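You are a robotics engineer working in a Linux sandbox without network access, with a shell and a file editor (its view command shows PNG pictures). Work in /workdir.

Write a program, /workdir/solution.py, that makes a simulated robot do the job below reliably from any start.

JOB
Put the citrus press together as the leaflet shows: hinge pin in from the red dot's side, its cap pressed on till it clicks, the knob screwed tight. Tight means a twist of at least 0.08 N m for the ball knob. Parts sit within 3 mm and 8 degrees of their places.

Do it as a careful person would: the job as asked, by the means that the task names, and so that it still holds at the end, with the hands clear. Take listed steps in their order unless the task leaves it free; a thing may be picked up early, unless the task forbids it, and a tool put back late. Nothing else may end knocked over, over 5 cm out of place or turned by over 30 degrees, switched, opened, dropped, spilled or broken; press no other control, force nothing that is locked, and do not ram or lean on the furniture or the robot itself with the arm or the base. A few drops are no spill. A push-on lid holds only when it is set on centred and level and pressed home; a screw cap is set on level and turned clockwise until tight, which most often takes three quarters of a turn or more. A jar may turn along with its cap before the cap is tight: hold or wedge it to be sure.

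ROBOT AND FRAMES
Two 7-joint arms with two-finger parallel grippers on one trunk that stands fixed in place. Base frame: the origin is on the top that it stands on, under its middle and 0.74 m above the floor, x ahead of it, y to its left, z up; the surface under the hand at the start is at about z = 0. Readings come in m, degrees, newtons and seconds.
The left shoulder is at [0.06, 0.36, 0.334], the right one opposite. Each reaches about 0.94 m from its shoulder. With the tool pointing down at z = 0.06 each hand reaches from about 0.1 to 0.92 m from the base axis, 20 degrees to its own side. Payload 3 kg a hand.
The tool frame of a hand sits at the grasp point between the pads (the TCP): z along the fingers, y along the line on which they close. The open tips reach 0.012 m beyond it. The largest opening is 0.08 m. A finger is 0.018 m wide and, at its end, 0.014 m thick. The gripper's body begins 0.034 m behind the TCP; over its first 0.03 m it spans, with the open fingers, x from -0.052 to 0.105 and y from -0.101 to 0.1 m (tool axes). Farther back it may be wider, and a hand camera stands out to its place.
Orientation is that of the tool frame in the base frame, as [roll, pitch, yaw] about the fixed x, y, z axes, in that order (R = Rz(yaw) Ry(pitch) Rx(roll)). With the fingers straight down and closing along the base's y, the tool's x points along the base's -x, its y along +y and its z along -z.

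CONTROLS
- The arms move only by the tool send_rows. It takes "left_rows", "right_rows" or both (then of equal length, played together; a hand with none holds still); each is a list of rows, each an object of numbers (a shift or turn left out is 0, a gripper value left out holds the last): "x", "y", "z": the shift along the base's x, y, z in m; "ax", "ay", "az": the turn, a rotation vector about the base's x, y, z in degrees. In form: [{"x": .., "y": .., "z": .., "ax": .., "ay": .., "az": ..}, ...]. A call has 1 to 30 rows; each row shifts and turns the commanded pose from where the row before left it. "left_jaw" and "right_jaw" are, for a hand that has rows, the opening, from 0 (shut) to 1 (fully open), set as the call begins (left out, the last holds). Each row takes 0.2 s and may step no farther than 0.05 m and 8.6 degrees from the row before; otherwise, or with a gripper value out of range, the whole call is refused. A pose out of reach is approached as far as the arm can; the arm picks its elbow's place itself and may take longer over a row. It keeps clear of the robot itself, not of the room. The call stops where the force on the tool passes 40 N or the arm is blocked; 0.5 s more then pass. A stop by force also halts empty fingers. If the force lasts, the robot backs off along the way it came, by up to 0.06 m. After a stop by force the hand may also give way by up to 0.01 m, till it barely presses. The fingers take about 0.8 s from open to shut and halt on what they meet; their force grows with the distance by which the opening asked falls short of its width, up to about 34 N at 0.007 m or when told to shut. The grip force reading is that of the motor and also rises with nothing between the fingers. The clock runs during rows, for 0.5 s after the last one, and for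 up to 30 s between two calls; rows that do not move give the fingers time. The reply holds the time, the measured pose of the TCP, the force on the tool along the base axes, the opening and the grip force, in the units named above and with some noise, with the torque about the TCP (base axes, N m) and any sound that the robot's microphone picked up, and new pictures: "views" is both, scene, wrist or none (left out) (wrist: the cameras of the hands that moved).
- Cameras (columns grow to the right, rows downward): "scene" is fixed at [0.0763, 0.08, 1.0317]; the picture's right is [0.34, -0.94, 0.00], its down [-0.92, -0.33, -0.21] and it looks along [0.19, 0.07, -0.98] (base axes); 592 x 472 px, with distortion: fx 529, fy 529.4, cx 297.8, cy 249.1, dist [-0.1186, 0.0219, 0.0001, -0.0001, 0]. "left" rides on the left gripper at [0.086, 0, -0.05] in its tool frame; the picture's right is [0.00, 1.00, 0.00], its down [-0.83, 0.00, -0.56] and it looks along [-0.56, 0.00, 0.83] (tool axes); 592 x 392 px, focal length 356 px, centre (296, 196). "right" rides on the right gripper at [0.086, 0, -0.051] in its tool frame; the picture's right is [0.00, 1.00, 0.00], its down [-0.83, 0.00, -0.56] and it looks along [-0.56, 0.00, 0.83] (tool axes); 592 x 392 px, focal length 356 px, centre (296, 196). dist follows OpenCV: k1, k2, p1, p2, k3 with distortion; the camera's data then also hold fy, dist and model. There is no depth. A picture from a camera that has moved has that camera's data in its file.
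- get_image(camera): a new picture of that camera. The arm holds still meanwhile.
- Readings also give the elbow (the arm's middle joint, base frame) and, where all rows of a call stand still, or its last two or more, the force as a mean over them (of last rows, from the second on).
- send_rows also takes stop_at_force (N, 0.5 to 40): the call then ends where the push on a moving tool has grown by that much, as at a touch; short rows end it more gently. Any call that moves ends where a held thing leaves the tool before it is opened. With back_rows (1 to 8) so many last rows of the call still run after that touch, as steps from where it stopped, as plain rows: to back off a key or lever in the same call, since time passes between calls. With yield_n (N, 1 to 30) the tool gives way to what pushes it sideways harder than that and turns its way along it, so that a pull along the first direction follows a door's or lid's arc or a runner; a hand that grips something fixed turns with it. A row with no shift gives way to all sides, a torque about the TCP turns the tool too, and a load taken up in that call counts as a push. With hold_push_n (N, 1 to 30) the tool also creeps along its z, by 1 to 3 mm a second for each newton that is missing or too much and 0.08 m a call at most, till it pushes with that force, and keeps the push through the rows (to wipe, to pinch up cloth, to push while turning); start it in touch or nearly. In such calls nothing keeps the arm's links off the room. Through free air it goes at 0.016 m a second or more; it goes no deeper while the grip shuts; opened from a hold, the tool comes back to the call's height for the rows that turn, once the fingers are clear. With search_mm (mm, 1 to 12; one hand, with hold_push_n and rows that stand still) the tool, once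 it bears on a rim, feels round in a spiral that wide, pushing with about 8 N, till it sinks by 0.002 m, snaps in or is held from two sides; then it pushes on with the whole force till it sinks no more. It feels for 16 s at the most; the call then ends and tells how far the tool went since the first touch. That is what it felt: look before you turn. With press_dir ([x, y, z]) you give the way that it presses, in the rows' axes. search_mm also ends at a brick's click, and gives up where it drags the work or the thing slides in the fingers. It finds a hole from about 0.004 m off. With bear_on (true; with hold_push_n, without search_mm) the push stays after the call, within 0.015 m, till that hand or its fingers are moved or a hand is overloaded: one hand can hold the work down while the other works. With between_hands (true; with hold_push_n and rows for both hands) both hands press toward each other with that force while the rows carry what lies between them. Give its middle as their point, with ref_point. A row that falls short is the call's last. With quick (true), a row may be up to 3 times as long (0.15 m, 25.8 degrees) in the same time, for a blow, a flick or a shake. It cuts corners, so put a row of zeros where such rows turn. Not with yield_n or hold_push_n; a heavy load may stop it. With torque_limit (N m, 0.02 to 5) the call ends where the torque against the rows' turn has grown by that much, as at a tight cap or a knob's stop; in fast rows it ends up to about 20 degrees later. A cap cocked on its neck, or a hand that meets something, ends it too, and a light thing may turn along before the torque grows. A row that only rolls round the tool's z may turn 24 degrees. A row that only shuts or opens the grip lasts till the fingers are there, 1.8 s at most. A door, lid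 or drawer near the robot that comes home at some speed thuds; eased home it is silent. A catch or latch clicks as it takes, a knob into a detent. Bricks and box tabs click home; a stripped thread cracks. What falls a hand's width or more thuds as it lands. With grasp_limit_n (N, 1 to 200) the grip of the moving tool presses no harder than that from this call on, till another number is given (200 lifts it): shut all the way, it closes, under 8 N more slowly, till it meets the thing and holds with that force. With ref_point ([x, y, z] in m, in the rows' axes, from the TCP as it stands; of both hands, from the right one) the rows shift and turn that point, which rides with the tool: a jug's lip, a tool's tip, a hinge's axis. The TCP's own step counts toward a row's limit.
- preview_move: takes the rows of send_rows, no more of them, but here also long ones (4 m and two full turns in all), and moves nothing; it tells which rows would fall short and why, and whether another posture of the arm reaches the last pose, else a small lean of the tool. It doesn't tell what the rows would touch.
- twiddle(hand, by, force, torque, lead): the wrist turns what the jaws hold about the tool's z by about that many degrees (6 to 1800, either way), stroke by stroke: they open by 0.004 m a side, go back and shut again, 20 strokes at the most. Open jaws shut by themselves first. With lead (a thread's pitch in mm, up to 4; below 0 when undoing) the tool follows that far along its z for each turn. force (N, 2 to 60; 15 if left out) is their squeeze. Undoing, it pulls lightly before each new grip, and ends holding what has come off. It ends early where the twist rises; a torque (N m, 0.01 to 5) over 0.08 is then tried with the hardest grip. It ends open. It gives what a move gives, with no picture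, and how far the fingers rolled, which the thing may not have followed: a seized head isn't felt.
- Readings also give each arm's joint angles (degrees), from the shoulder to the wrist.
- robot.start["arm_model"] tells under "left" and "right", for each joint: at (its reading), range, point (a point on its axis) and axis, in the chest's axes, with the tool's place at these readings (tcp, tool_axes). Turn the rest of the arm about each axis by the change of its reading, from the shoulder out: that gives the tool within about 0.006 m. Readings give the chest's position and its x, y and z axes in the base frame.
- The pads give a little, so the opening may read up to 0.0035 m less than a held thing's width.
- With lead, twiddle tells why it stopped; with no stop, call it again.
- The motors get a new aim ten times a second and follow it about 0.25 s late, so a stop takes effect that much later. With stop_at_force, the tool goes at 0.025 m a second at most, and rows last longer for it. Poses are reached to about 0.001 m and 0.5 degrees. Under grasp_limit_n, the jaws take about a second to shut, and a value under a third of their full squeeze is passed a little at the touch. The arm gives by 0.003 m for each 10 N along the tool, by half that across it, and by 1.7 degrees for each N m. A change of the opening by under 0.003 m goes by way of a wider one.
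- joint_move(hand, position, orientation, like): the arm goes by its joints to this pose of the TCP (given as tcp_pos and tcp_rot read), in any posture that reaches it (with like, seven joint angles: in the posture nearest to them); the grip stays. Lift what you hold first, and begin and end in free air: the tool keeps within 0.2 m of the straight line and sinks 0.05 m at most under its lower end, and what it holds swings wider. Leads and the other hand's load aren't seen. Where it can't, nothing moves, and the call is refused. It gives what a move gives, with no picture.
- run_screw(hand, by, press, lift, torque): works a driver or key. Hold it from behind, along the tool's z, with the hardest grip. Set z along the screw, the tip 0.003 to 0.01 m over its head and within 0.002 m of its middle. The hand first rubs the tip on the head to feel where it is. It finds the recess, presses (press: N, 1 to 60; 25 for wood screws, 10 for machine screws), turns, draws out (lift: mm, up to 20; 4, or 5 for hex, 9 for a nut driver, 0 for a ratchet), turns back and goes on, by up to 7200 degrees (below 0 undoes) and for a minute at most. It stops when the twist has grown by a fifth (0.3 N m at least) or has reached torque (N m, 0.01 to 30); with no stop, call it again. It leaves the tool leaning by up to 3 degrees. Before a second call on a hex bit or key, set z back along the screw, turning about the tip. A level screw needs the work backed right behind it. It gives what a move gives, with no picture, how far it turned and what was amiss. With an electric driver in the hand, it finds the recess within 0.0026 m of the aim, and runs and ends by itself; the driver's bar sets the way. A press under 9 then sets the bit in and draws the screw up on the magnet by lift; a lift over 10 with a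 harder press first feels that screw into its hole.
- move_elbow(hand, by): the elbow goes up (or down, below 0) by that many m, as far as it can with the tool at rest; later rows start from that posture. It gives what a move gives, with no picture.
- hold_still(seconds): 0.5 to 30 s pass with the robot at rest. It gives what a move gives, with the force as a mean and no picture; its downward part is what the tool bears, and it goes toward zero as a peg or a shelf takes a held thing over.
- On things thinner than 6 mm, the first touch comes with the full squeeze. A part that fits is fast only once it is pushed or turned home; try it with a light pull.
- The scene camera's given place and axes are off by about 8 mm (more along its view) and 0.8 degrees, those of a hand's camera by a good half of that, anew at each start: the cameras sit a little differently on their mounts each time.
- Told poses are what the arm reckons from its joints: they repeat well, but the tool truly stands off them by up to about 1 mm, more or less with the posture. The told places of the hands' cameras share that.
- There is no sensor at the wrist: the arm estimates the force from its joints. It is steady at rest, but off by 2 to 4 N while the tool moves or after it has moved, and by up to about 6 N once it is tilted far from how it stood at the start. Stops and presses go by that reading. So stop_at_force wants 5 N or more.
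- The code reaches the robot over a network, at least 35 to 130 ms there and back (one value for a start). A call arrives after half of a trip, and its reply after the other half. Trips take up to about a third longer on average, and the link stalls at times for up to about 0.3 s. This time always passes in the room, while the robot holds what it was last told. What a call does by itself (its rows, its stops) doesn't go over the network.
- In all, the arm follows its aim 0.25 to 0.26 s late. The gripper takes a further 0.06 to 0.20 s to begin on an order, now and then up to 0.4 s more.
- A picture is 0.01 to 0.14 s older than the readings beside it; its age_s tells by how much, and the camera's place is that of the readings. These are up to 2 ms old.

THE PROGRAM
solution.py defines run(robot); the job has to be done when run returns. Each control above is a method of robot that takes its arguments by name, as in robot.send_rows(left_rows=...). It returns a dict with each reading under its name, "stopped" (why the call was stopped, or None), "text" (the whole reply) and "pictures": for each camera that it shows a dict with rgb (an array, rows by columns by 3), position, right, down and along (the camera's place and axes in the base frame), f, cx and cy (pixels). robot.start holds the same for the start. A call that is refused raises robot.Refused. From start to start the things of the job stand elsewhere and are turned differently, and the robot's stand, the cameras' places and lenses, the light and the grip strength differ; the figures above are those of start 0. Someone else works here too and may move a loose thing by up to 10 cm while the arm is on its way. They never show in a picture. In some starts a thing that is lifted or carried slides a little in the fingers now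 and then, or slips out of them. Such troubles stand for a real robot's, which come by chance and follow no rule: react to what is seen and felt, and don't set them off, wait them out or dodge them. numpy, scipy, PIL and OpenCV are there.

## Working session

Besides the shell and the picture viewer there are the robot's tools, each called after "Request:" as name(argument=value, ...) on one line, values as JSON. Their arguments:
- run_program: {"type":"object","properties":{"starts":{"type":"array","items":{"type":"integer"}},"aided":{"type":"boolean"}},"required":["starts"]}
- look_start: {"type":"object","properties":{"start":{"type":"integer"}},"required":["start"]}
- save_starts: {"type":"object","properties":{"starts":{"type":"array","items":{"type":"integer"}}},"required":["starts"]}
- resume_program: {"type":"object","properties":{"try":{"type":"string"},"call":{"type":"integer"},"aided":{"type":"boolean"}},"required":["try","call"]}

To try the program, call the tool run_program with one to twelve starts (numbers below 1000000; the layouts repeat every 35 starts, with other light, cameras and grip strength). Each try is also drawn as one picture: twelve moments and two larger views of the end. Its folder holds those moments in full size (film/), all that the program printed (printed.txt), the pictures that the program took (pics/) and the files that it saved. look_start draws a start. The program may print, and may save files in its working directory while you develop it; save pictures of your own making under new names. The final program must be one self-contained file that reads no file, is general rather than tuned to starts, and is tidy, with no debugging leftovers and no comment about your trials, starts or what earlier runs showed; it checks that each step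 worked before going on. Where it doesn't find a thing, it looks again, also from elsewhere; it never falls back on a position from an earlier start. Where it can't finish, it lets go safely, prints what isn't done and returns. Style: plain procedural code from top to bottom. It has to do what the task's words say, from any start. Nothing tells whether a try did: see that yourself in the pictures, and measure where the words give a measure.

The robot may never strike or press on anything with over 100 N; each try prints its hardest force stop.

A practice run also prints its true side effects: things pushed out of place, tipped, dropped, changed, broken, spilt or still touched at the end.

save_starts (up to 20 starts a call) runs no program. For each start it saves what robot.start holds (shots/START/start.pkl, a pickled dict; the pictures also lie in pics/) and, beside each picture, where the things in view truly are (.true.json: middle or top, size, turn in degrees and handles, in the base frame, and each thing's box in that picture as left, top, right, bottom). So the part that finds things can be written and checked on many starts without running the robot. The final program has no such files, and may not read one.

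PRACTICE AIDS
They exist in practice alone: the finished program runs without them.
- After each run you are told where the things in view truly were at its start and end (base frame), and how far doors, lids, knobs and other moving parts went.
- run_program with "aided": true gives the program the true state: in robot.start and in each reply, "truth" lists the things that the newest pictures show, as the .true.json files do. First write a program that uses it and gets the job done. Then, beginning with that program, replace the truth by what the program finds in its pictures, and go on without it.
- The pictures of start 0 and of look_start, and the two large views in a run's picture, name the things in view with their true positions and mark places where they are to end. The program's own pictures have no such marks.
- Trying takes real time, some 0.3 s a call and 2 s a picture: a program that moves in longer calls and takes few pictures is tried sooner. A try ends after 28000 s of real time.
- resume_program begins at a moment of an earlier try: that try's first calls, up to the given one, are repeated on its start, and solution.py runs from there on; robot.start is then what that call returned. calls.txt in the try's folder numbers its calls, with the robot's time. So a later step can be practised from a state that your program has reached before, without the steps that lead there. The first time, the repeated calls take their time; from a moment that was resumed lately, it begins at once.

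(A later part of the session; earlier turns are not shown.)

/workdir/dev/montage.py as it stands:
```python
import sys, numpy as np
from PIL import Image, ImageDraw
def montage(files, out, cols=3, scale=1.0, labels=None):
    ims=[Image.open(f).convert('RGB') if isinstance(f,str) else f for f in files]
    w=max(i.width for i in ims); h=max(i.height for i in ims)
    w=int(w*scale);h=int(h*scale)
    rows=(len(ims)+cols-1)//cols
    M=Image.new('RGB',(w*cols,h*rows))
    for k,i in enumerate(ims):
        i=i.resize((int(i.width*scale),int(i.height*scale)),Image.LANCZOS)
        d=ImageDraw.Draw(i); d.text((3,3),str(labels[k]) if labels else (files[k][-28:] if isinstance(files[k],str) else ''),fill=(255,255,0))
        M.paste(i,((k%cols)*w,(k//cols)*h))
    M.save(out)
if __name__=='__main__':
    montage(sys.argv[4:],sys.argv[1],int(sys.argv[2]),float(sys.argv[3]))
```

```bash
cd /workdir/dev; cat src/i_find.py
```

```text
# ---------------------------------------------------------------- finding things on the table

WOOD = np.array([0.62, 0.49, 0.34], np.float32)
COLOUR = {"stand": "green", "funnel": "plain", "lever": "pale", "cup": "plain", "reamer": "yellow", "knob": "red",
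          "pin": "pale", "cap": "dark"}
LOOKOUTS = [(220, -60), (380, -170), (380, 200), (220, 230), (310, 560)]
MORE_LOOKOUTS = [(140, 130), (150, 620), (440, 480), (440, 20), (150, -200), (330, -420)]
# Likenesses that are enough from anywhere, and from right above.
SURE, FAIR = 0.68, 0.57
ON_REST = {"pin": shift(17.6, 0, 19.8), "cap": shift(-34, 0, 19.8)}


def colours(view):
    """Masks of the things' colours. The wood of the table tells the colour of the light."""
    if "colours" not in view:
        rgb = cv2.GaussianBlur(view["rgb"], (0, 0), 0.7) / 255
        hue, fullness, _ = cv2.split(cv2.cvtColor(rgb, cv2.COLOR_RGB2HSV))
        wooden = (hue > 15) & (hue < 50) & (fullness > 0.33)
        if wooden.mean() > 0.05:
            rgb *= WOOD / np.median(rgb[wooden], 0)
        hue, fullness, value = cv2.split(cv2.cvtColor(rgb, cv2.COLOR_RGB2HSV))
        green = (hue > 85) & (hue < 175) & (fullness > 0.16)
        plain = (fullness < np.where(value < 0.3, 0.45, 0.29)) & ~green
        view["colours"] = dict(green=green, plain=plain, pale=plain & (value > 0.3), dark=plain & (value < 0.36),
                               yellow=(hue > 38) & (hue < 60) & (fullness > 0.66),
                               red=((hue < 11) | (hue > 340)) & (fullness > 0.55), brown=(hue < 26) & (value < 0.4))
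    return view["colours"]


def camera_of(view):
    """Takes points from the base frame to the camera's."""
    return job["eye"][view["hand"]] @ inv(view["tool"])


def pixels_of(view, points):
    return project(view, apply(camera_of(view), points))


def on_table(view, pixels, height=0):
    eye, pixels = inv(camera_of(view)), np.reshape(pixels, (-1, 2))
    rays = np.column_stack([(pixels - view["centre"]) / view["f"], np.ones(len(pixels))]) @ eye[:3, :3].T
    return eye[:3, 3] + rays * (height - eye[2, 3]) / np.minimum(rays[:, 2:], -0.05)


def widen(mask, by):
    return cv2.dilate(mask.astype(np.uint8), cv2.getStructuringElement(cv2.MORPH_ELLIPSE, (2 * by + 1,) * 2)) > 0


def cover(view, solids):
    """The pixels that the robot and the given solids cover."""
    mask = np.zeros(view["size"][::-1], np.uint8)
    fingers = np.split(apply(view["tool"], finger_points(view["gap"] - 4) * [1.3, 1.03, 1.05]), 2)
    solids = solids + MAST + arm_foot("left") + arm_foot("right")
    for points in fingers + [cloud([solid], solid[1].max() / 4) for solid in solids]:
        points = apply(camera_of(view), points)
        points = points[points[:, 2] > 25]
        if len(points) > 2:
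            cv2.fillConvexPoly(mask, cv2.convexHull(project(view, points).astype(np.int32)), 1)
    return mask > 0


def painted_edges(view, name, covered):
    """The edge maps, less all edges that are covered or do not touch the thing's colour."""
    coloured = widen(colours(view)[COLOUR[name]], 3) if name in COLOUR else True
    return edge_maps(view) * np.pad(coloured & ~covered, 1)


def silhouette(view, shapes):
    mask = np.zeros(view["size"][::-1], np.uint8)
    for shape, T in shapes:
        corners = np.round(16 * project(view, apply(T, shape["points"]))).astype(np.int32)
        for face in corners[shape["faces"][facing(shape, T)]]:
            cv2.fillConvexPoly(mask, face, 1, shift=4)
    return mask > 0


def likeness(view, name, T, covered):
    """How well a thing at a pose agrees with the picture's edges and colours. What is hidden counts against it."""
    shape = (MESH[name], camera_of(view) @ T)
    others = [(MESH[part], shape[1] @ PLACE[part]) for part in job["mounted"][1:] if name == "stand"]
    points, normals = outline(dict(view, centre=view["centre"] + 300, size=view["size"] + 600), *shape, others, 2)
    if len(points) < 8:
        return 0
    score = edge_score(painted_edges(view, name, covered), project(view, points), normals)
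    if name in COLOUR:
        body, known = silhouette(view, [shape]), ~covered & ~silhouette(view, others)
        coloured = colours(view)[COLOUR[name]] & known
        stray = colours(view)["plain"] & known | coloured
        overlap = (body & coloured).sum() / max((body & known | widen(body, 8) & stray).sum(), 1)
        score = np.sqrt(score * overlap)
    return score


def guesses(view, name, lying, covered):
    """The poses on the table at which a thing's outline meets most edges of its colour."""
    camera, maps = camera_of(view), painted_edges(view, name, covered)
    body = apply(lying, MESH[name]["points"])
    radius, top = np.hypot(body[:, 0], body[:, 1]).max(), 0 if name == "stand" else body[:, 2].max()
    scale = view["f"] / (inv(camera)[2, 3] - top)
    near = widen(colours(view)[COLOUR[name]] & ~covered, int(scale * (25 if name in ("cup", "stand") else 8)))
    spots = on_table(view, 2 * np.argwhere((near & ~covered)[::2, ::2])[:, ::-1], top) * [1, 1, 0]
    spots = spots[(spots[:, 1] > job["table"][0]) & (spots[:, 1] < job["table"][1])]
    if not len(spots):
        return []
    middle = on_table(view, view["centre"])[0]
    steps = ((spots - middle) @ camera[:3, :3].T).astype(np.float32)[:, None]
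    best, best_yaw = np.zeros(len(spots)), np.zeros(len(spots))
    same_all_round = name in AXIS and abs(lying[2, AXIS[name]]) > 0.99
    for yaw in [0] if same_all_round else np.arange(0, 360, np.degrees(4 / scale / radius)):
        points, normals = outline(view, MESH[name], camera @ flat(*middle[:2], yaw) @ lying, step=2)
        chosen = np.arange(len(spots))
        for many in (16, 150):
            some = np.linspace(0, len(points) - 1, many).astype(int)
            score = edge_score(maps, project(view, points[some] + steps[chosen]), normals[some])
            chosen, score = chosen[np.argsort(-score)[:400]], -np.sort(-score)[:400]
        better = score > best[chosen]
        best[chosen[better]], best_yaw[chosen[better]] = score[better], yaw
    found, least = [], max(0.15, 0.6 * best.max())
    while len(found) < 6 and best.max() > least:
        i = best.argmax()
        found.append(flat(*spots[i, :2], best_yaw[i]) @ lying)
        best[np.linalg.norm(spots - spots[i], axis=1) < 14] = 0
    return found


def polish(view, name, T, covered):
    """Fits a thing from a guess, and gives its likeness and its pose."""
    base, lying = upright(T), inv(upright(T)) @ T
    things = [(name, [camera_of(view) @ base, name, lying])]
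    things += [(part, [camera_of(view) @ base, name, PLACE[part]]) for part in job["mounted"][1:] if name == "stand"]
    bare = dict(view, things=things)
    state = sweep([bare], name, name, (9, 9, 0), about_z([0]), 1.5)
    state, _ = fit([bare], [name], {name: np.array(ON_TABLE) * 2}, 3, state)
    T = base @ nudge(state[name]) @ lying
    return likeness(view, name, T, covered), T


def search(view, name, covered, lyings):
    """Likenesses and poses of a thing that lies in one of the given ways, the best first."""
    poses = [T for lying in lyings for T in guesses(view, name, lying, covered)]
    if name in ("lever", "pin"):
        poses += [upright(T) @ spin(z=180) @ inv(upright(T)) @ T for T in poses]
    return sorted([(0, None)] + [polish(view, name, T, covered) for T in poses], key=lambda found: -found[0])


def rest_under(view, name, T, covered):
    """The pose of the rest, if the pin or cap that was found lies on it."""
    x, y, _ = on_table(view, pixels_of(view, T[:3, 3]), ON_REST[name][2, 3])[0]
    yaws = np.arange(0, 360, 4) if name == "cap" else yaw_of(T) + np.arange(-12, 13, 4)
    rests = [flat(x, y, yaw) @ shift(-ON_REST[name][0, 3]) for yaw in yaws]
    score, rest = polish(view, "rest", max(rests, key=lambda R: likeness(view, "rest", R, covered)), covered)
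    return rest if score > 0.45 and np.hypot(*(rest @ ON_REST[name])[:2, 3] - (x, y)) < 7 else None


def find_table(views):
    """The y of the table's right and left edges, or of the farthest that the views show."""
    limits = []
    for side in (-1, 1):
        view = max(views, key=lambda view: side * view["tool"][1, 3])
        ys = np.arange(380, (side * on_table(view, [(8, 196), (584, 196)])[:, 1]).max(), 1.5) * side
        xs, score = np.arange(150, 440, 5), []
        for slope in np.radians(np.arange(-3, 3.1, 0.5)):
            lines = pixels_of(view, np.stack(np.broadcast_arrays(xs, ys[:, None] + slope * (xs - 300), 0), -1))
            across = np.tile((lines[0, -1] - lines[0, 0])[::-1] * [1, -1], (len(xs), 1))
            score.append(edge_score(edge_maps(view), lines, across))
        score = np.max(score, 0)
        limits.append(ys[np.argmax(score > 0.8 * score.max())] if score.max() > 0.42 else ys[-1])
    return limits


def find_leaflets(views):
    """Frames of the boards on the far side of the table: pale within their lower edge, wood before and beside it."""
    along = np.linspace(-202, 202, 21)
    inside = [(x, y, 1.73 * x) for x in (3, 10, 25) for y in along]
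    outside = [(x, y, 0) for x in (-4, -10) for y in along]
    outside += [(x, side * y, 0) for x in (4, 12) for y in (218, 228, 240, 255) for side in (1, -1)]
    signs = np.array([1] * len(inside) + [-1] * len(outside))
    ys = np.arange(job["table"][0] + 100, job["table"][1] - 190, 6)
    spots = np.stack(np.meshgrid(np.arange(400, 600, 3), ys, [0]), -1).reshape(-1, 1, 3)
    yaws = np.arange(-12, 12.1, 1)
    score = np.zeros((len(yaws), len(spots)))
    for view in views:
        paper = np.pad(np.where(colours(view)["plain"], 1, -1) * ~cover(view, []) * ~colours(view)["green"], 1)
        for i, yaw in enumerate(yaws):
            pixels = pixels_of(view, spots + apply(spin(z=yaw), inside + outside))
            x, y = np.moveaxis(np.clip(pixels + 1.5, 0, view["size"] + 1).astype(int), -1, 0)
            score[i] += paper[y, x] @ signs
    found = []
    while score.max() > 45:
        i, j = np.unravel_index(score.argmax(), score.shape)
        found.append(flat(*spots[j, 0, :2], yaws[i]))
        score[:, abs(spots[:, 0, 1] - spots[j, 0, 1]) < 420] = 0
    return found


def find_clutter(views):
    """Solids for all else that stands on the table: closed patches of edges that are no known thing."""
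    found = []
    for view in views:
        marks = (edge_maps(view).max(0)[1:-1, 1:-1] > 0.45) | colours(view)["brown"]
        y = on_table(view, np.argwhere(marks | True)[:, ::-1])[:, 1].reshape(marks.shape)
        marks &= ~widen(cover(view, obstacles()[1:]), 6) & (y > job["table"][0] + 6) & (y < job["table"][1] - 6)
        patches = (~widen(~widen(marks, 3), 3)).astype(np.uint8)
        cv2.drawContours(patches, cv2.findContours(patches, cv2.RETR_EXTERNAL, cv2.CHAIN_APPROX_NONE)[0], -1, 1, -1)
        patches = widen(~widen(patches == 0, 6), 6).astype(np.uint8)
        for patch in cv2.findContours(patches, cv2.RETR_EXTERNAL, cv2.CHAIN_APPROX_NONE)[0]:
            (x, y), sides, yaw = cv2.minAreaRect(on_table(view, patch[:, 0])[:, :2].astype(np.float32))
            (a, b), height = np.array(sides) / 2, min(sides) if min(sides) < 58 else 130
            if min(sides) > 19:
                found.append((np.linalg.norm(patch.mean((0, 1)) - view["centre"]),
                              placed(flat(x, y, yaw), [box(-a, a, -b, b, 0, height)])[0]))
    solids = []
    for _, solid in sorted(found, key=lambda each: each[0]):
        if clearance(solid[0][None, :3, 3] * [1, 1, 0], solids)[0] > 12:
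            solids.append(solid)
    return solids


def look_down(x, y):
    """A picture straight down on a place, by whichever hand gets there."""
    poses = [(looking_at(tool((0, 0, 0), heading, 34), (x, y, 0), 500, 0), abs(heading - 180) / 20)
             for heading in range(90, 271, 15)]
    hands = sorted(SIDE, key=lambda hand: 300 * parked(hand) - SIDE[hand] * y)
    for hand in hands:
        if visit(hand, poses):
            return [look(hand)]
    return []


def recognise(view, name, known):
    """The likeness and pose of a thing in a view, at its last place if it still fits there."""
    covered = cover(view, job["boards"] + [s for other in known for s in placed(job["at"][other], HULL[other])])
    last, score = job["at"].get(name), 0
    if last is not None:
        column, row = (pixels_of(view, apply(last, MIDDLE[name])) + 1).astype(int).clip(0, view["size"] + 1)
        if not np.pad(~widen(cover(view, []), 6), 1)[row, column]:
            return 0, last
        score, T = polish(view, name, last, covered)
        length, angle = apart(T, last)
        if length < 4 and (angle < 4 or name in ROUND + ("cap",)):
            score, T = score + 0.06, last
        if score > SURE:
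            return score, T
    found_score, found = search(view, name, covered, [LYING[name]])[0]
    if found_score <= score:
        return score, last if last is None else T
    if name in ON_REST:
        rest = rest_under(view, name, found, covered)
        found = found if rest is None else rest @ ON_REST[name]
    return found_score, found


def put_at(name, T):
    """Notes a new place. The rest goes along with what lies on it. The cap's open end does not show from above."""
    if name == "stand" and "stand" in job["at"]:
        move_stand(T)
    moved, job["at"][name] = T is not job["at"].get(name), T
    if on_rest(name):
        job["at"]["rest"] = upright(T) @ shift(-ON_REST[name][0, 3])
    elif name == "cap" and moved:
        lose(name, T)
    job["clutter"] = [solid for solid in job["clutter"] if clearance(T[None, :3, 3], [solid])[0] > 0]


def survey(parts=(), views=()):
    """Finds the stand and parts: in the given views, from above where they seem to be, then from all lookouts."""
    missing, been = [name for name in COLOUR if name == "stand" or name in parts], []
    hints = {name: job["at"][name][:2, 3] for name in missing if name in job["at"]}
    while True:
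        for name in list(missing) if views else ():
            unsure = missing + ["rest"] + [part for part in job["at"] if on_stand(part) and "stand" in missing]
            known = [other for other in job["at"] if other not in unsure]
            score, T, view = max([(*recognise(view, name, known), view) for view in views], key=lambda each: each[0])
            if score > SURE or score > FAIR and np.linalg.norm(pixels_of(view, T[:3, 3]) - view["centre"]) < 130:
                put_at(name, T)
                missing.remove(name)
            elif score > FAIR - 0.15:
                hints[name] = T[:2, 3]
            elif name in job["at"] and name != "stand" and score:
                del job["at"][name]
        spots = [(np.clip(hints[name][0] + 40, 150, 440), hints[name][1]) for name in missing if name in hints]
        spots = [spot for spot in spots + LOOKOUTS + MORE_LOOKOUTS
                 if all(np.hypot(*np.subtract(spot, old)) > 50 for old in been)]
        if not spots or not missing:
            break
        been.append(spots[0])
        views = look_down(*spots[0])
    if "stand" in missing:
        raise Trouble("the stand cannot be found")


def explore():
    """Maps the table, finds all things and learns how the cameras sit."""
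    job.update(at={}, boards=[], clutter=[box(100, 800, -900, 900, 0, 280)])
    views = [view for spot in LOOKOUTS for view in look_down(*spot)]
    for calibrated in (False, True):
        job["table"] = find_table(views)
        job["boards"] = [solid for T in find_leaflets(views) for solid in leaflet_hull(T)]
        if calibrated:
            job["clutter"] = []
            survey(COLOUR, views)
        else:
            survey((), views)
            job["clutter"] = [box(100, 800, -900, 900, 0, 135)]
            for hand in sorted(SIDE, key=parked):
                calibrate(hand)
    job["clutter"] = find_clutter(views)
    return True
```

```bash
cd /workdir/dev; cat w_full.py; cat ov.py lg.py showfit.py mkres.sh; ls ../runs | tail -15; ls ../runs/047_start37 | head -50
```

```text
_run=run
def _wrap(fname,show):
    f=globals()[fname]
    def g(*a,**k):
        t0=time.process_time();r=f(*a,**k);txt=show(a,r)
        if txt: note('  >>',fname,txt,'cpu %.0f'%(time.process_time()-t0))
        return r
    globals()[fname]=g
def _pt(p): return p and '%s %s mounts=%s cost=%s tilt=%s'%(p['name'],p['hand'],p['mounts'],r1(p.get('cost',0)),offline.tilt_of(p['grasp']) if 'grasp' in p else 'lean %.0f cost %.1f'%(lean(p['name'],p['put']['goal']),p['put']['cost']))
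def _xy(T): return T is not None and r1([*T[:3,3],yaw_of(T)],0)
_wrap('plan_next',lambda a,r:_pt(r));_wrap('plan_put',lambda a,r:_pt(r))
_wrap('study',lambda a,r:'%s %s from %s'%(a[0],r,_xy(a[1])));_wrap('judge',lambda a,r:'%s %.2f %s lean %s bottom %s'%(a[1],r[0],_xy(r[1]),r[0] and r1(lean(a[1],r[1])),r[0] and r1(bottom(a[1],r[1]))))
_wrap('search',lambda a,r:len(a[3])>1 and '%s %.2f %s'%(a[1],r[0][0],_xy(r[0][1])))
_wrap('plan_clearing',lambda a,r:str(_xy(r['goal'])));_wrap('plan_rescue',lambda a,r:r and 'width %s tool %s'%(r['width'],r1(r['take']['path'][2][:3,2],2)))
_wrap('recognise',lambda a,r:r[0] and '%s %.2f %s'%(a[1],r[0],_xy(r[1])))
_wrap('find_table',lambda a,r:str(r1(r,0)));_wrap('find_leaflets',lambda a,r:str([_xy(T) for T in r]))
_wrap('find_clutter',lambda a,r:str([(round(T[0,3]),round(T[1,3]),*r1(2*h,0)) for T,h,_ in r]))
_wrap('inspect',lambda a,r:'%s %s %s'%(a[0],r,a[0] in job['at'] and r1(difference(PLACE[a[0]],inv(seat(a[0]))@job['at'][a[0]]))))
_wrap('press_together',lambda a,r:'%s %s'%(r,job['heard']));_wrap('squeeze_cap_home',lambda a,r:str(r))
_polish=polish
def polish(*a):
    global fit
    f,fit=fit,_fit
    try: return _polish(*a)
    finally: fit=f
VIEWS=[]
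_look_down=look_down
def look_down(*a):
    r=_look_down(*a);VIEWS.extend((job['calls'],devtools.slim(v)) for v in r);return r
_advance=advance
def advance(name):
    pickle.dump({k:v for k,v in job.items() if k not in('robot','read')},open('cp_%d.pkl'%job['calls'],'wb'));note('== advance',name,'checkpoint',job['calls'])
    open('log.txt','w').write('\n'.join(LOG)+'\n')
    return _advance(name)
_print=print
def print(*a):
    note('PRINT',*a);t=' '.join(map(str,a)).replace('Trying again, since the ','~').replace('mounting the ','')
    if t!=job.get('said'): _print('#%d'%job.get('calls',0),t[:110])
    job['said']=t
def run(robot):
    guarded(robot,_run);pickle.dump(VIEWS,open('views.pkl','wb'))
_wrap('plan_slide',lambda a,r:'%s %s'%(a[0],r and '%s from %s to %s grasp tilt %s'%(r['hand'],_xy(job['at']['stand']),_xy(r['goal']),r1(r['grasp'][:3,:3].ravel(),1))))
"""ov.py RUN: overview of a run's log"""
import sys,re
for d in sys.argv[1:]:
  print('--',d)
  for l in open('/workdir/runs/%s/log.txt'%d):
    if re.match(r'==|PRINT|REFUSED|  >> (plan|shows|press|squeeze|inspect)',l) and 'None cpu' not in l: print(l.rstrip()[:170])
"""lg.py RUN first last [-r]: compact log between call numbers"""
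import sys,re,glob
d=glob.glob('/workdir/runs/'+sys.argv[1]+'*')[0] if '_' not in sys.argv[1] else '/workdir/runs/'+sys.argv[1]
a,b=int(sys.argv[2]),int(sys.argv[3]);n=0
for l in open(d+'/log.txt'):
    m=re.match(r'#(\d+)',l)
    if m: n=int(m.group(1))
    if not a<=n<=b: continue
    if 'recognise' in l and '-r' not in sys.argv: continue
    l=re.sub(r"'(left|right)_rows': ","",l);l=l.replace('2 rows sum [0.0, 0.0, 0.0, 0.0, 0.0, 0.0]','still').replace("'",'').replace(' rows sum ','r')
    l=re.sub(r'(?<=\d)\.0(?=[\],])','',l).replace(', ',' ').replace('-0 ','0 ').replace('views: wrist','pic').replace('grasp_limit_n: 200 ','')
    l=re.sub(r'^(#\d+ \d+s) \S*?([a-z_]+/[a-z_]+) ',r'\1 \2 ',l)
    if 'like:' in l and 'REFUSED' not in l: l=re.sub(r'\{like: \[[^\]]*\]\} ','',l);l=re.sub(r'gap \S+ F \[[^\]]*\] ','',l)
    print(l.rstrip()[:330])
import sys,pickle
from sol import *
from PIL import Image
from montage import montage
DIR=['']
def revive(v):
    v=dict(v)
    if 'rgb' not in v: v['rgb']=cv2.imread(DIR[0]+'/'+v['file'])[:,:,::-1]
    rgb=v['rgb'].astype(np.float32);job['read']={v['hand']+'_tcp_pos':[0,0,0],v['hand']+'_tcp_rot':[0,0,0],v['hand']+'_finger_gap':0}
    n=new_view(v['hand'],dict(pictures={v['hand']:dict(rgb=rgb,f=v['f'],cx=296,cy=196)}));v['layers']=n['layers'];v['rgb']=rgb;return v
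def draw(v,state,names,k=1,crop=None):
    im=cv2.resize(v['rgb'].astype(np.uint8),None,fx=k,fy=k,interpolation=cv2.INTER_CUBIC)
    for name in names:
        for P,N,F in edges_of(v,state,name):
            uv=project(v,P);d,w=find_edges(v,uv,N,1)
            for u,dd,ww in zip(uv,d,w): cv2.circle(im,tuple(np.round(((u+0.5)*k-0.5)*16).astype(int)),13,(0,255,255) if abs(dd)<1.2 and ww>.3 else (255,0,255),-1,cv2.LINE_AA,4)
    if crop: im=im[int(crop[1]*k):int(crop[3]*k),int(crop[0]*k):int(crop[2]*k)]
    return Image.fromarray(im)
if __name__=='__main__':
    import glob
    DIR[0]='/workdir/runs/'+sys.argv[1];F=pickle.load(open(DIR[0]+'/fits.pkl','rb'));k=float(sys.argv[2]);ims=[];lab=[]
    for a in sys.argv[3:]:
        i,*c=a.split(':');views,names,spread,widths,s0,(st,seen)=F[int(i)]
        for v in views: ims.append(draw(revive(v),st,names,k,[int(x) for x in c[0].split(',')] if c else None));lab.append(i)
    montage(ims,'/workdir/dev/m1.png',min(len(ims),max(1,1900//max(i.width for i in ims))),1,lab)
#!/bin/bash
# mkres.sh RUN CALL [last part]
cat w_full.py > w_res.py
cat >> w_res.py <<F
def _resume(robot):
    restore(robot,'/workdir/runs/$1/cp_$2.pkl')
    for n in PLACE:
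        if n not in job['checked']: persist(advance,n)
        if n=='${3:-knob}': break
    if n=='knob': persist(withdraw)
    print('resumed part done',job['checked'])
def run(robot): guarded(robot,_resume)
F
python3 build.py w_res.py
044_start28
045_start29
046_start29
047_start32
047_start35
047_start36
047_start37
047_start38
047_start39
047_start40
047_start41
047_start42
047_start43
047_start44
047_start45
calls.txt
film
film.png
fits.pkl
log.txt
pics
printed.txt
solution.py
v_101.png
v_103.png
v_105.png
v_110.png
v_116.png
v_122.png
v_124.png
v_126.png
v_129.png
v_13.png
v_131.png
v_133.png
v_137.png
v_143.png
v_149.png
v_15.png
v_151.png
v_153.png
v_156.png
v_158.png
v_160.png
v_164.png
v_17.png
v_170.png
v_176.png
v_178.png
v_180.png
v_183.png
v_185.png
v_188.png
v_192.png
v_198.png
v_20.png
v_204.png
v_206.png
v_208.png
v_211.png
v_213.png
v_215.png
v_219.png
v_22.png
v_225.png
```

```bash
cd /workdir/dev; python3 lg.py 047_start37 0 30 -r; python3 montage.py m1.png 3 1 ../runs/047_start37/v_{20,22,24}.png
```

```text
#1 2s back_out/move r {7r[0 0 90.3 0 0 0]} -> [584.4 50.7 360.1] gap 80.0 F [0 0.1 -0.3]
#2 5s swing/hop l -> [171.4 883.9 443] J [-81 -5 3 108 0 77 -0]
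#3 6s swing/hop r -> [424.4 4.6 394.7] J [33 0 8 108 10 85 41]
#4 8s swing/hop r -> [261.4 -60.1 410.2] J [49 -21 -5 129 21 97 42]
#5 9s look_down/look r {still pic} -> [261.7 -59.9 410.3] gap 80.0 F [1.6 0 -0.4]
#6 10s swing/hop r -> [421.9 -171 410.3] J [22 -6 -1 113 12 106 21]
#7 11s look_down/look r {still pic} -> [421.5 -170.5 410.4] gap 80.0 F [0 1 -1.3]
#8 13s swing/hop r -> [482.9 -389.3 431.4] J [-6 -14 0 117 6 93 11]
#9 15s swing/hop r -> [419 -612 465.4] J [-34 -22 -1 122 0 80 0]
#10 18s swing/hop l -> [409.8 702.5 426.1] J [-39 -6 -6 110 3 87 7]
#11 20s swing/hop l -> [493.8 440.1 415] J [1 -8 -14 113 6 96 14]
#12 21s swing/hop l -> [420.7 200.5 410] J [42 -9 -23 115 8 105 21]
#13 23s look_down/look l {still pic} -> [421.2 199.5 410.1] gap 80.0 F [1.1 2.5 -1.3]
#14 25s swing/hop l -> [261.2 230 410.4] J [19 -37 2 140 13 109 21]
#15 26s look_down/look l {still pic} -> [261.2 230.1 410.3] gap 80.0 F [1.1 1.3 -1.4]
#16 28s swing/hop l -> [351.5 560.2 410] J [-20 -17 -5 124 -15 104 -24]
#17 29s look_down/look l {still pic} -> [351.5 560 410] gap 80.0 F [0 2.8 -0.9]
  >> find_table [-460 746] cpu 0
  >> find_leaflets [[475 -150 0 0] [472 438 0 1]] cpu 16
  >> recognise stand 0.79 [362 426 0 -107] cpu 2
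  >> recognise stand 0.54 [362 427 0 -106] cpu 2
  >> recognise stand 0.69 [363 427 0 -107] cpu 2
#18 53s swing/hop l -> [376 500.3 325.8] J [7 -22 -16 141 -28 87 -30]
#19 55s swing/hop l -> [372.9 396.5 232.9] J [34 -27 -27 158 -40 70 -36]
#20 56s look_from/look l {still pic} -> [372.9 396.5 233] gap 80.0 F [0.5 -0.5 0.6]
#21 58s swing/hop l -> [350.7 425.9 235] J [-4 -28 -8 160 -7 63 -6]
#22 59s look_from/look l {still pic} -> [350.7 425.8 235.1] gap 80.0 F [-1 1.3 -1]
#23 60s swing/hop l -> [362.7 456.6 233] J [-40 -23 10 158 32 66 40]
#24 62s look_from/look l {still pic} -> [362.5 456.5 233] gap 80.0 F [0.1 1.7 -0.1]
   FIT0 calibrate {lens: [0.1 -0.68 2.81 -0.13 0.06 0.19] stand: [0.49 0.14 0 0 0 0.42]} {stand: 0.38 pad: 0.14 points: 813.34}
   FIT1 calibrate {lens: [3.12 0.39 6.74 0.04 0.15 0.01] stand: [1.85 0.4 0 0 0 0.39]} {stand: 0.26 pad: 0.26 points: 651.87}
PRINT Trying again since the stand is not where it was.
#25 64s swing/hop l -> [402.3 417.1 292.6] J [-35 -22 13 146 28 78 40]
#26 66s swing/hop l -> [424.3 168.6 352.6] J [0 -14 15 130 28 86 44]
#27 68s swing/hop l -> [260.9 -60.7 410.1] J [32 -5 20 113 28 94 48]
#28 69s look_down/look l {still pic} -> [261.2 -60.1 410.2] gap 80.0 F [-1.9 1.8 0.4]
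#29 71s swing/hop l -> [525.1 222.4 413.7] J [-3 -5 11 111 18 89 32]
#30 73s swing/hop l -> [494.9 622.6 424.1] J [-39 -5 5 110 9 83 16]
```

View /workdir/dev/m1.png

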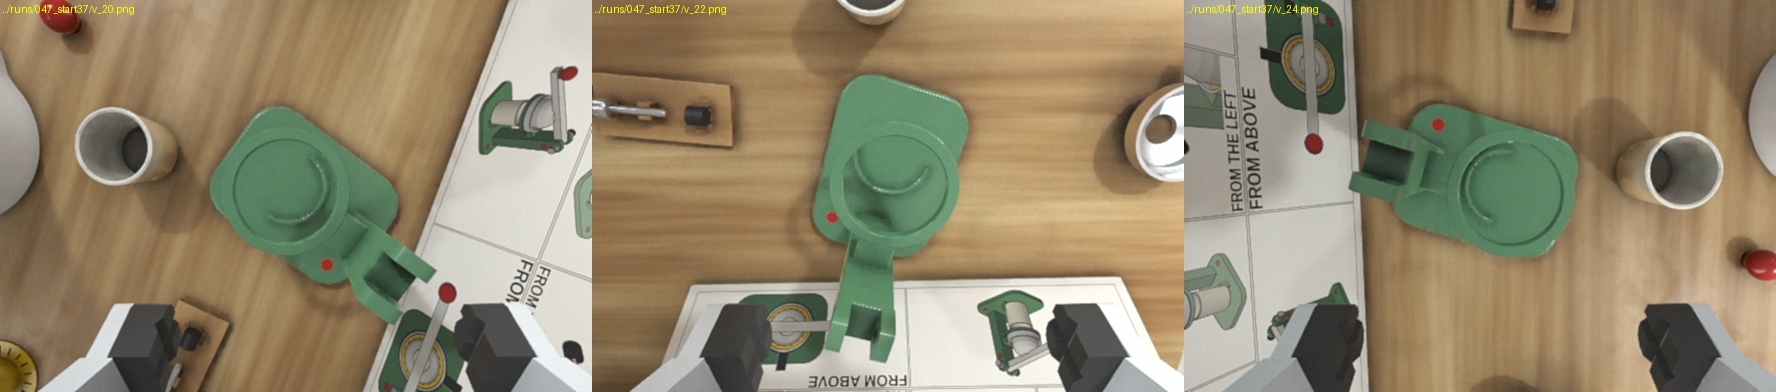

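```bash
cd /workdir/dev; ls ../runs/047_start37/pics | head -5; cat ../runs/047_start37/pics/$(ls ../runs/047_start37/pics | grep left.json | head -1); echo; for s in 32 35 36 38 39 40 41 42 43 44 45; do grep -m4 "FIT. calibrate" ../runs/047_start$s/log.txt | sed -n '2p;4p' | cut -c1-200; done; python3 showfit.py 047_start37 1 0 1
```

```text
000_left.json
000_left.png
000_right.json
000_right.png
000_scene.json
{"position": [-0.0176, 0.7809, 0.4184], "right": [0.0004, 1.0, 0.0016], "down": [0.8269, -0.0012, 0.5623], "along": [0.5623, 0.0011, -0.8269], "f": 356.1, "cx": 296.0, "cy": 196.0, "age_s": 0.033}
   FIT1 calibrate {'lens': [5.07, 3.72, -4.88, 0.38, -0.05, -0.12], 'stand': [-4.55, 1.42, -0.0, -0.0, -0.0, -0.48]} {'stand': 0.65, 'pad': 0.74, 'points': 1735.52}
   FIT3 calibrate {'lens': [-2.63, 2.55, 7.15, 0.34, 0.35, 0.33], 'stand': [-1.04, 1.03, -0.0, 0.0, -0.0, 0.19]} {'stand': 0.72, 'pad': 0.59, 'points': 1842.24}
   FIT1 calibrate {'lens': [-0.51, -0.17, 8.79, 0.02, 0.01, 0.29], 'stand': [-0.57, -0.69, -0.0, 0.0, 0.0, 1.13]} {'stand': 0.68, 'pad': 0.63, 'points': 1813.95}
   FIT3 calibrate {'lens': [-0.55, -2.75, -4.52, -0.73, -0.18, -0.1], 'stand': [0.1, 0.2, -0.0, 0.0, -0.0, -0.08]} {'stand': 0.58, 'pad': 0.61, 'points': 1618.76}
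   FIT1 calibrate {'lens': [0.86, 1.6, -1.62, -0.69, 0.04, -0.14], 'stand': [-0.93, -6.26, -0.0, 0.0, -0.0, -0.38]} {'stand': 0.67, 'pad': 0.66, 'points': 1799.94}
   FIT3 calibrate {'lens': [-1.27, -1.62, 4.0, -0.29, 0.3, -0.08], 'stand': [0.07, -0.03, -0.0, -0.0, -0.0, 0.02]} {'stand': 0.61, 'pad': 0.56, 'points': 1659.46}
   FIT1 calibrate {'lens': [-2.15, 0.31, -5.12, -0.24, -0.33, -0.06], 'stand': [4.43, 2.13, -0.0, -0.0, 0.0, 0.08]} {'stand': 0.65, 'pad': 0.71, 'points': 1626.07}
   FIT3 calibrate {'lens': [-1.65, -1.1, 1.14, -0.32, -0.12, -0.02], 'stand': [0.27, 0.0, -0.0, -0.0, -0.0, 0.04]} {'stand': 0.62, 'pad': 0.64, 'points': 1587.26}
   FIT1 calibrate {'lens': [-2.72, -2.44, 6.39, 0.01, 0.19, 0.17], 'stand': [-4.47, 2.47, -0.0, 0.0, 0.0, 1.25]} {'stand': 0.66, 'pad': 0.64, 'points': 1753.52}
   FIT3 calibrate {'lens': [-3.74, 0.15, 3.27, 0.19, 0.07, 0.14], 'stand': [0.02, 1.11, -0.0, 0.0, 0.0, -0.15]} {'stand': 0.73, 'pad': 0.68, 'points': 1235.19}
   FIT1 calibrate {'lens': [0.35, 1.66, -6.86, -0.15, 0.48, 0.3], 'stand': [6.16, 0.97, -0.0, 0.0, -0.0, 5.06]} {'stand': 0.41, 'pad': 0.78, 'points': 1101.22}
   FIT3 calibrate {'lens': [0.2, 1.73, -6.91, -0.1, 0.53, 0.24], 'stand': [-9.22, 1.67, -0.0, -0.0, 0.0, -0.04]} {'stand': 0.66, 'pad': 0.79, 'points': 1687.87}
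   FIT1 calibrate {'lens': [-0.4, 0.36, 0.36, 0.27, -0.08, -0.26], 'stand': [-1.32, 4.65, -0.0, 0.0, 0.0, -1.08]} {'stand': 0.65, 'pad': 0.61, 'points': 1622.88}
   FIT3 calibrate {'lens': [1.17, -5.43, -3.99, -0.03, 0.04, 0.14], 'stand': [-1.6, -0.51, 0.0, 0.0, 0.0, -2.02]} {'stand': 0.06, 'pad': 0.46, 'points': 439.32}
   FIT1 calibrate {'lens': [0.4, 1.89, -1.38, -0.05, -0.03, 0.07], 'stand': [10.26, 0.64, 0.0, 0.0, -0.0, 5.96]} {'stand': 0.37, 'pad': 0.71, 'points': 1180.81}
   FIT3 calibrate {'lens': [0.62, 1.97, -1.4, 0.0, -0.12, 0.11], 'stand': [-0.69, -1.85, 0.0, 0.0, -0.0, 0.18]} {'stand': 0.69, 'pad': 0.71, 'points': 1892.02}
   FIT1 calibrate {'lens': [0.43, -4.02, 9.87, 0.36, -0.18, 0.11], 'stand': [-1.3, 3.41, -0.0, 0.0, -0.0, 1.67]} {'stand': 0.69, 'pad': 0.62, 'points': 1830.82}
   FIT3 calibrate {'lens': [3.89, -5.27, 4.9, 0.18, -0.17, 0.37], 'stand': [-0.07, 0.24, -0.0, 0.0, 0.0, 0.01]} {'stand': 0.67, 'pad': 0.62, 'points': 1850.61}
   FIT1 calibrate {'lens': [1.38, 2.82, -1.71, 0.31, -0.65, 0.2], 'stand': [-3.68, -0.44, -0.0, -0.0, -0.0, -0.4]} {'stand': 0.61, 'pad': 0.69, 'points': 1694.34}
   FIT3 calibrate {'lens': [-3.39, 2.27, 6.9, -0.46, -0.35, -0.11], 'stand': [0.12, -0.12, -0.0, -0.0, -0.0, -0.07]} {'stand': 0.62, 'pad': 0.6, 'points': 1639.64}
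   FIT1 calibrate {'lens': [2.13, -0.63, 4.66, 0.05, 0.04, 0.43], 'stand': [3.11, -1.84, 0.0, 0.0, 0.0, 0.6]} {'stand': 0.69, 'pad': 0.68, 'points': 1864.39}
   FIT3 calibrate {'lens': [2.25, -4.66, -4.71, 0.17, 0.05, -0.05], 'stand': [-0.13, 0.25, 0.0, 0.0, 0.0, 0.02]} {'stand': 0.63, 'pad': 0.63, 'points': 1742.17}
```

View /workdir/dev/m1.png

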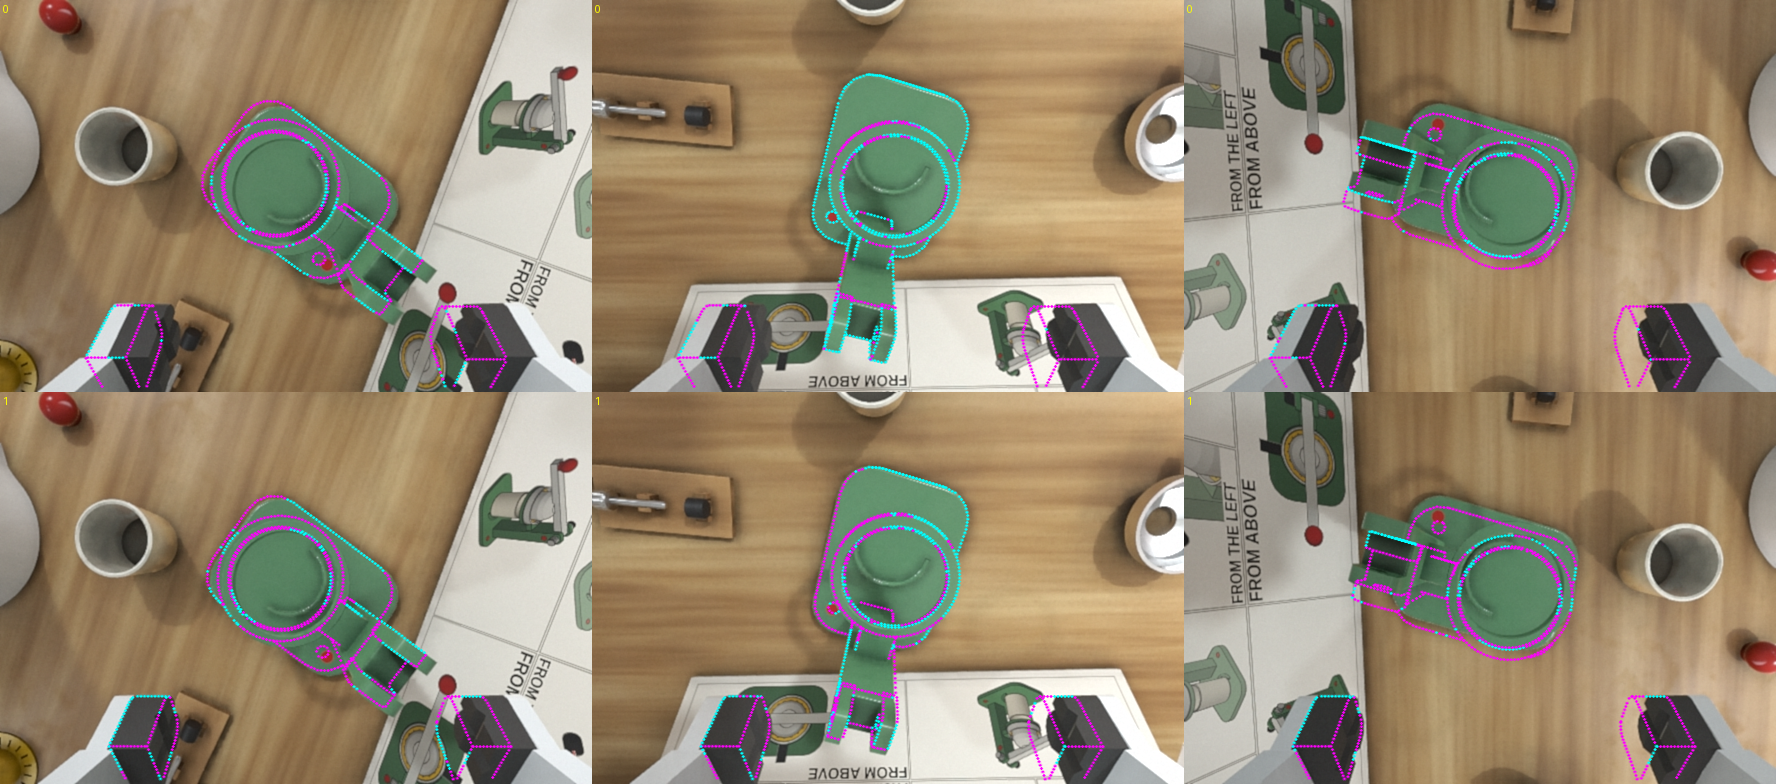

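```bash
cd /workdir/dev; cat ed.py; cat devtools.py | head -80; cat t_st.py; nproc; free -g | head -2
```

```text
def sub(f,*pairs):
    p='/workdir/dev/'+(f if f.endswith('.py') else 'src/'+f+'.py');s=open(p).read()
    for a,b in zip(pairs[::2],pairs[1::2]):
        assert s.count(a)==1,(f,s.count(a),a[:70]);s=s.replace(a,b)
    open(p,'w').write(s)
def fn(f,name,new):
    """replace a top-level function"""
    import re
    p='/workdir/dev/src/'+f+'.py';s=open(p).read();m=re.search(r'^def %s\(.*?(?=^\S|\Z)'%name,s,re.S|re.M);assert m,name
    tail=m.group(0)[len(m.group(0).rstrip('\n')):]
    open(p,'w').write(s[:m.start()]+(new.strip('\n')+tail if new else '')+s[m.end():])
"""Helpers for practice runs: truth, logs."""
import sys,pickle,numpy as np,os,time
sys.path.insert(0,'/workdir/dev')
import layouts
def which_layout(robot):
    T={t['name']:t for t in robot.start['truth']};best=None
    for s in layouts.STARTS:
        L=layouts.truth(s);d=[np.linalg.norm(np.array(L[n]['centre'])-T[n]['centre']) for n in T if n in L]
        if d and(best is None or np.median(d)<best[0]): best=(np.median(d),s)
    return best
def slim(view): return {k:(v.astype(np.uint8) if k=='rgb' else v) for k,v in view.items() if k not in('layers','edge_maps')}
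import sys,pickle
from t_why import *
from t_arm import explain
import t_lay
from montage import montage
def load(tag): job.clear();job.update(pickle.load(open(tag if '/' in tag else 'st_%s.pkl'%tag,'rb')))
if __name__=='__main__':
    ims=[]
    for tag in sys.argv[1:]:
        load(tag);name=[n for n in PLACE if n not in job['mounted']][0];ims.append(t_lay.picture(k=.5))
        print(tag,name,{n:(round(least_cost(n,False,30),1),round(least_cost(n,True,30),1)) for n in [name]+['cap','knob']*(name=='pin')},np.round(job['at']['stand'][:2,3]),round(yaw_of(job['at']['stand'])),np.round(job['at'][name][:3,3]))
        P=list(stand_places());print('  places',len(P),'with a way',sum(bool(way_to_slide(g)) for g in P[:20]))
    montage(ims,'m1.png',3,1,sys.argv[1:])
2
               total        used        free      shared  buff/cache   available
Mem:               3           0           3           0           0           3
```

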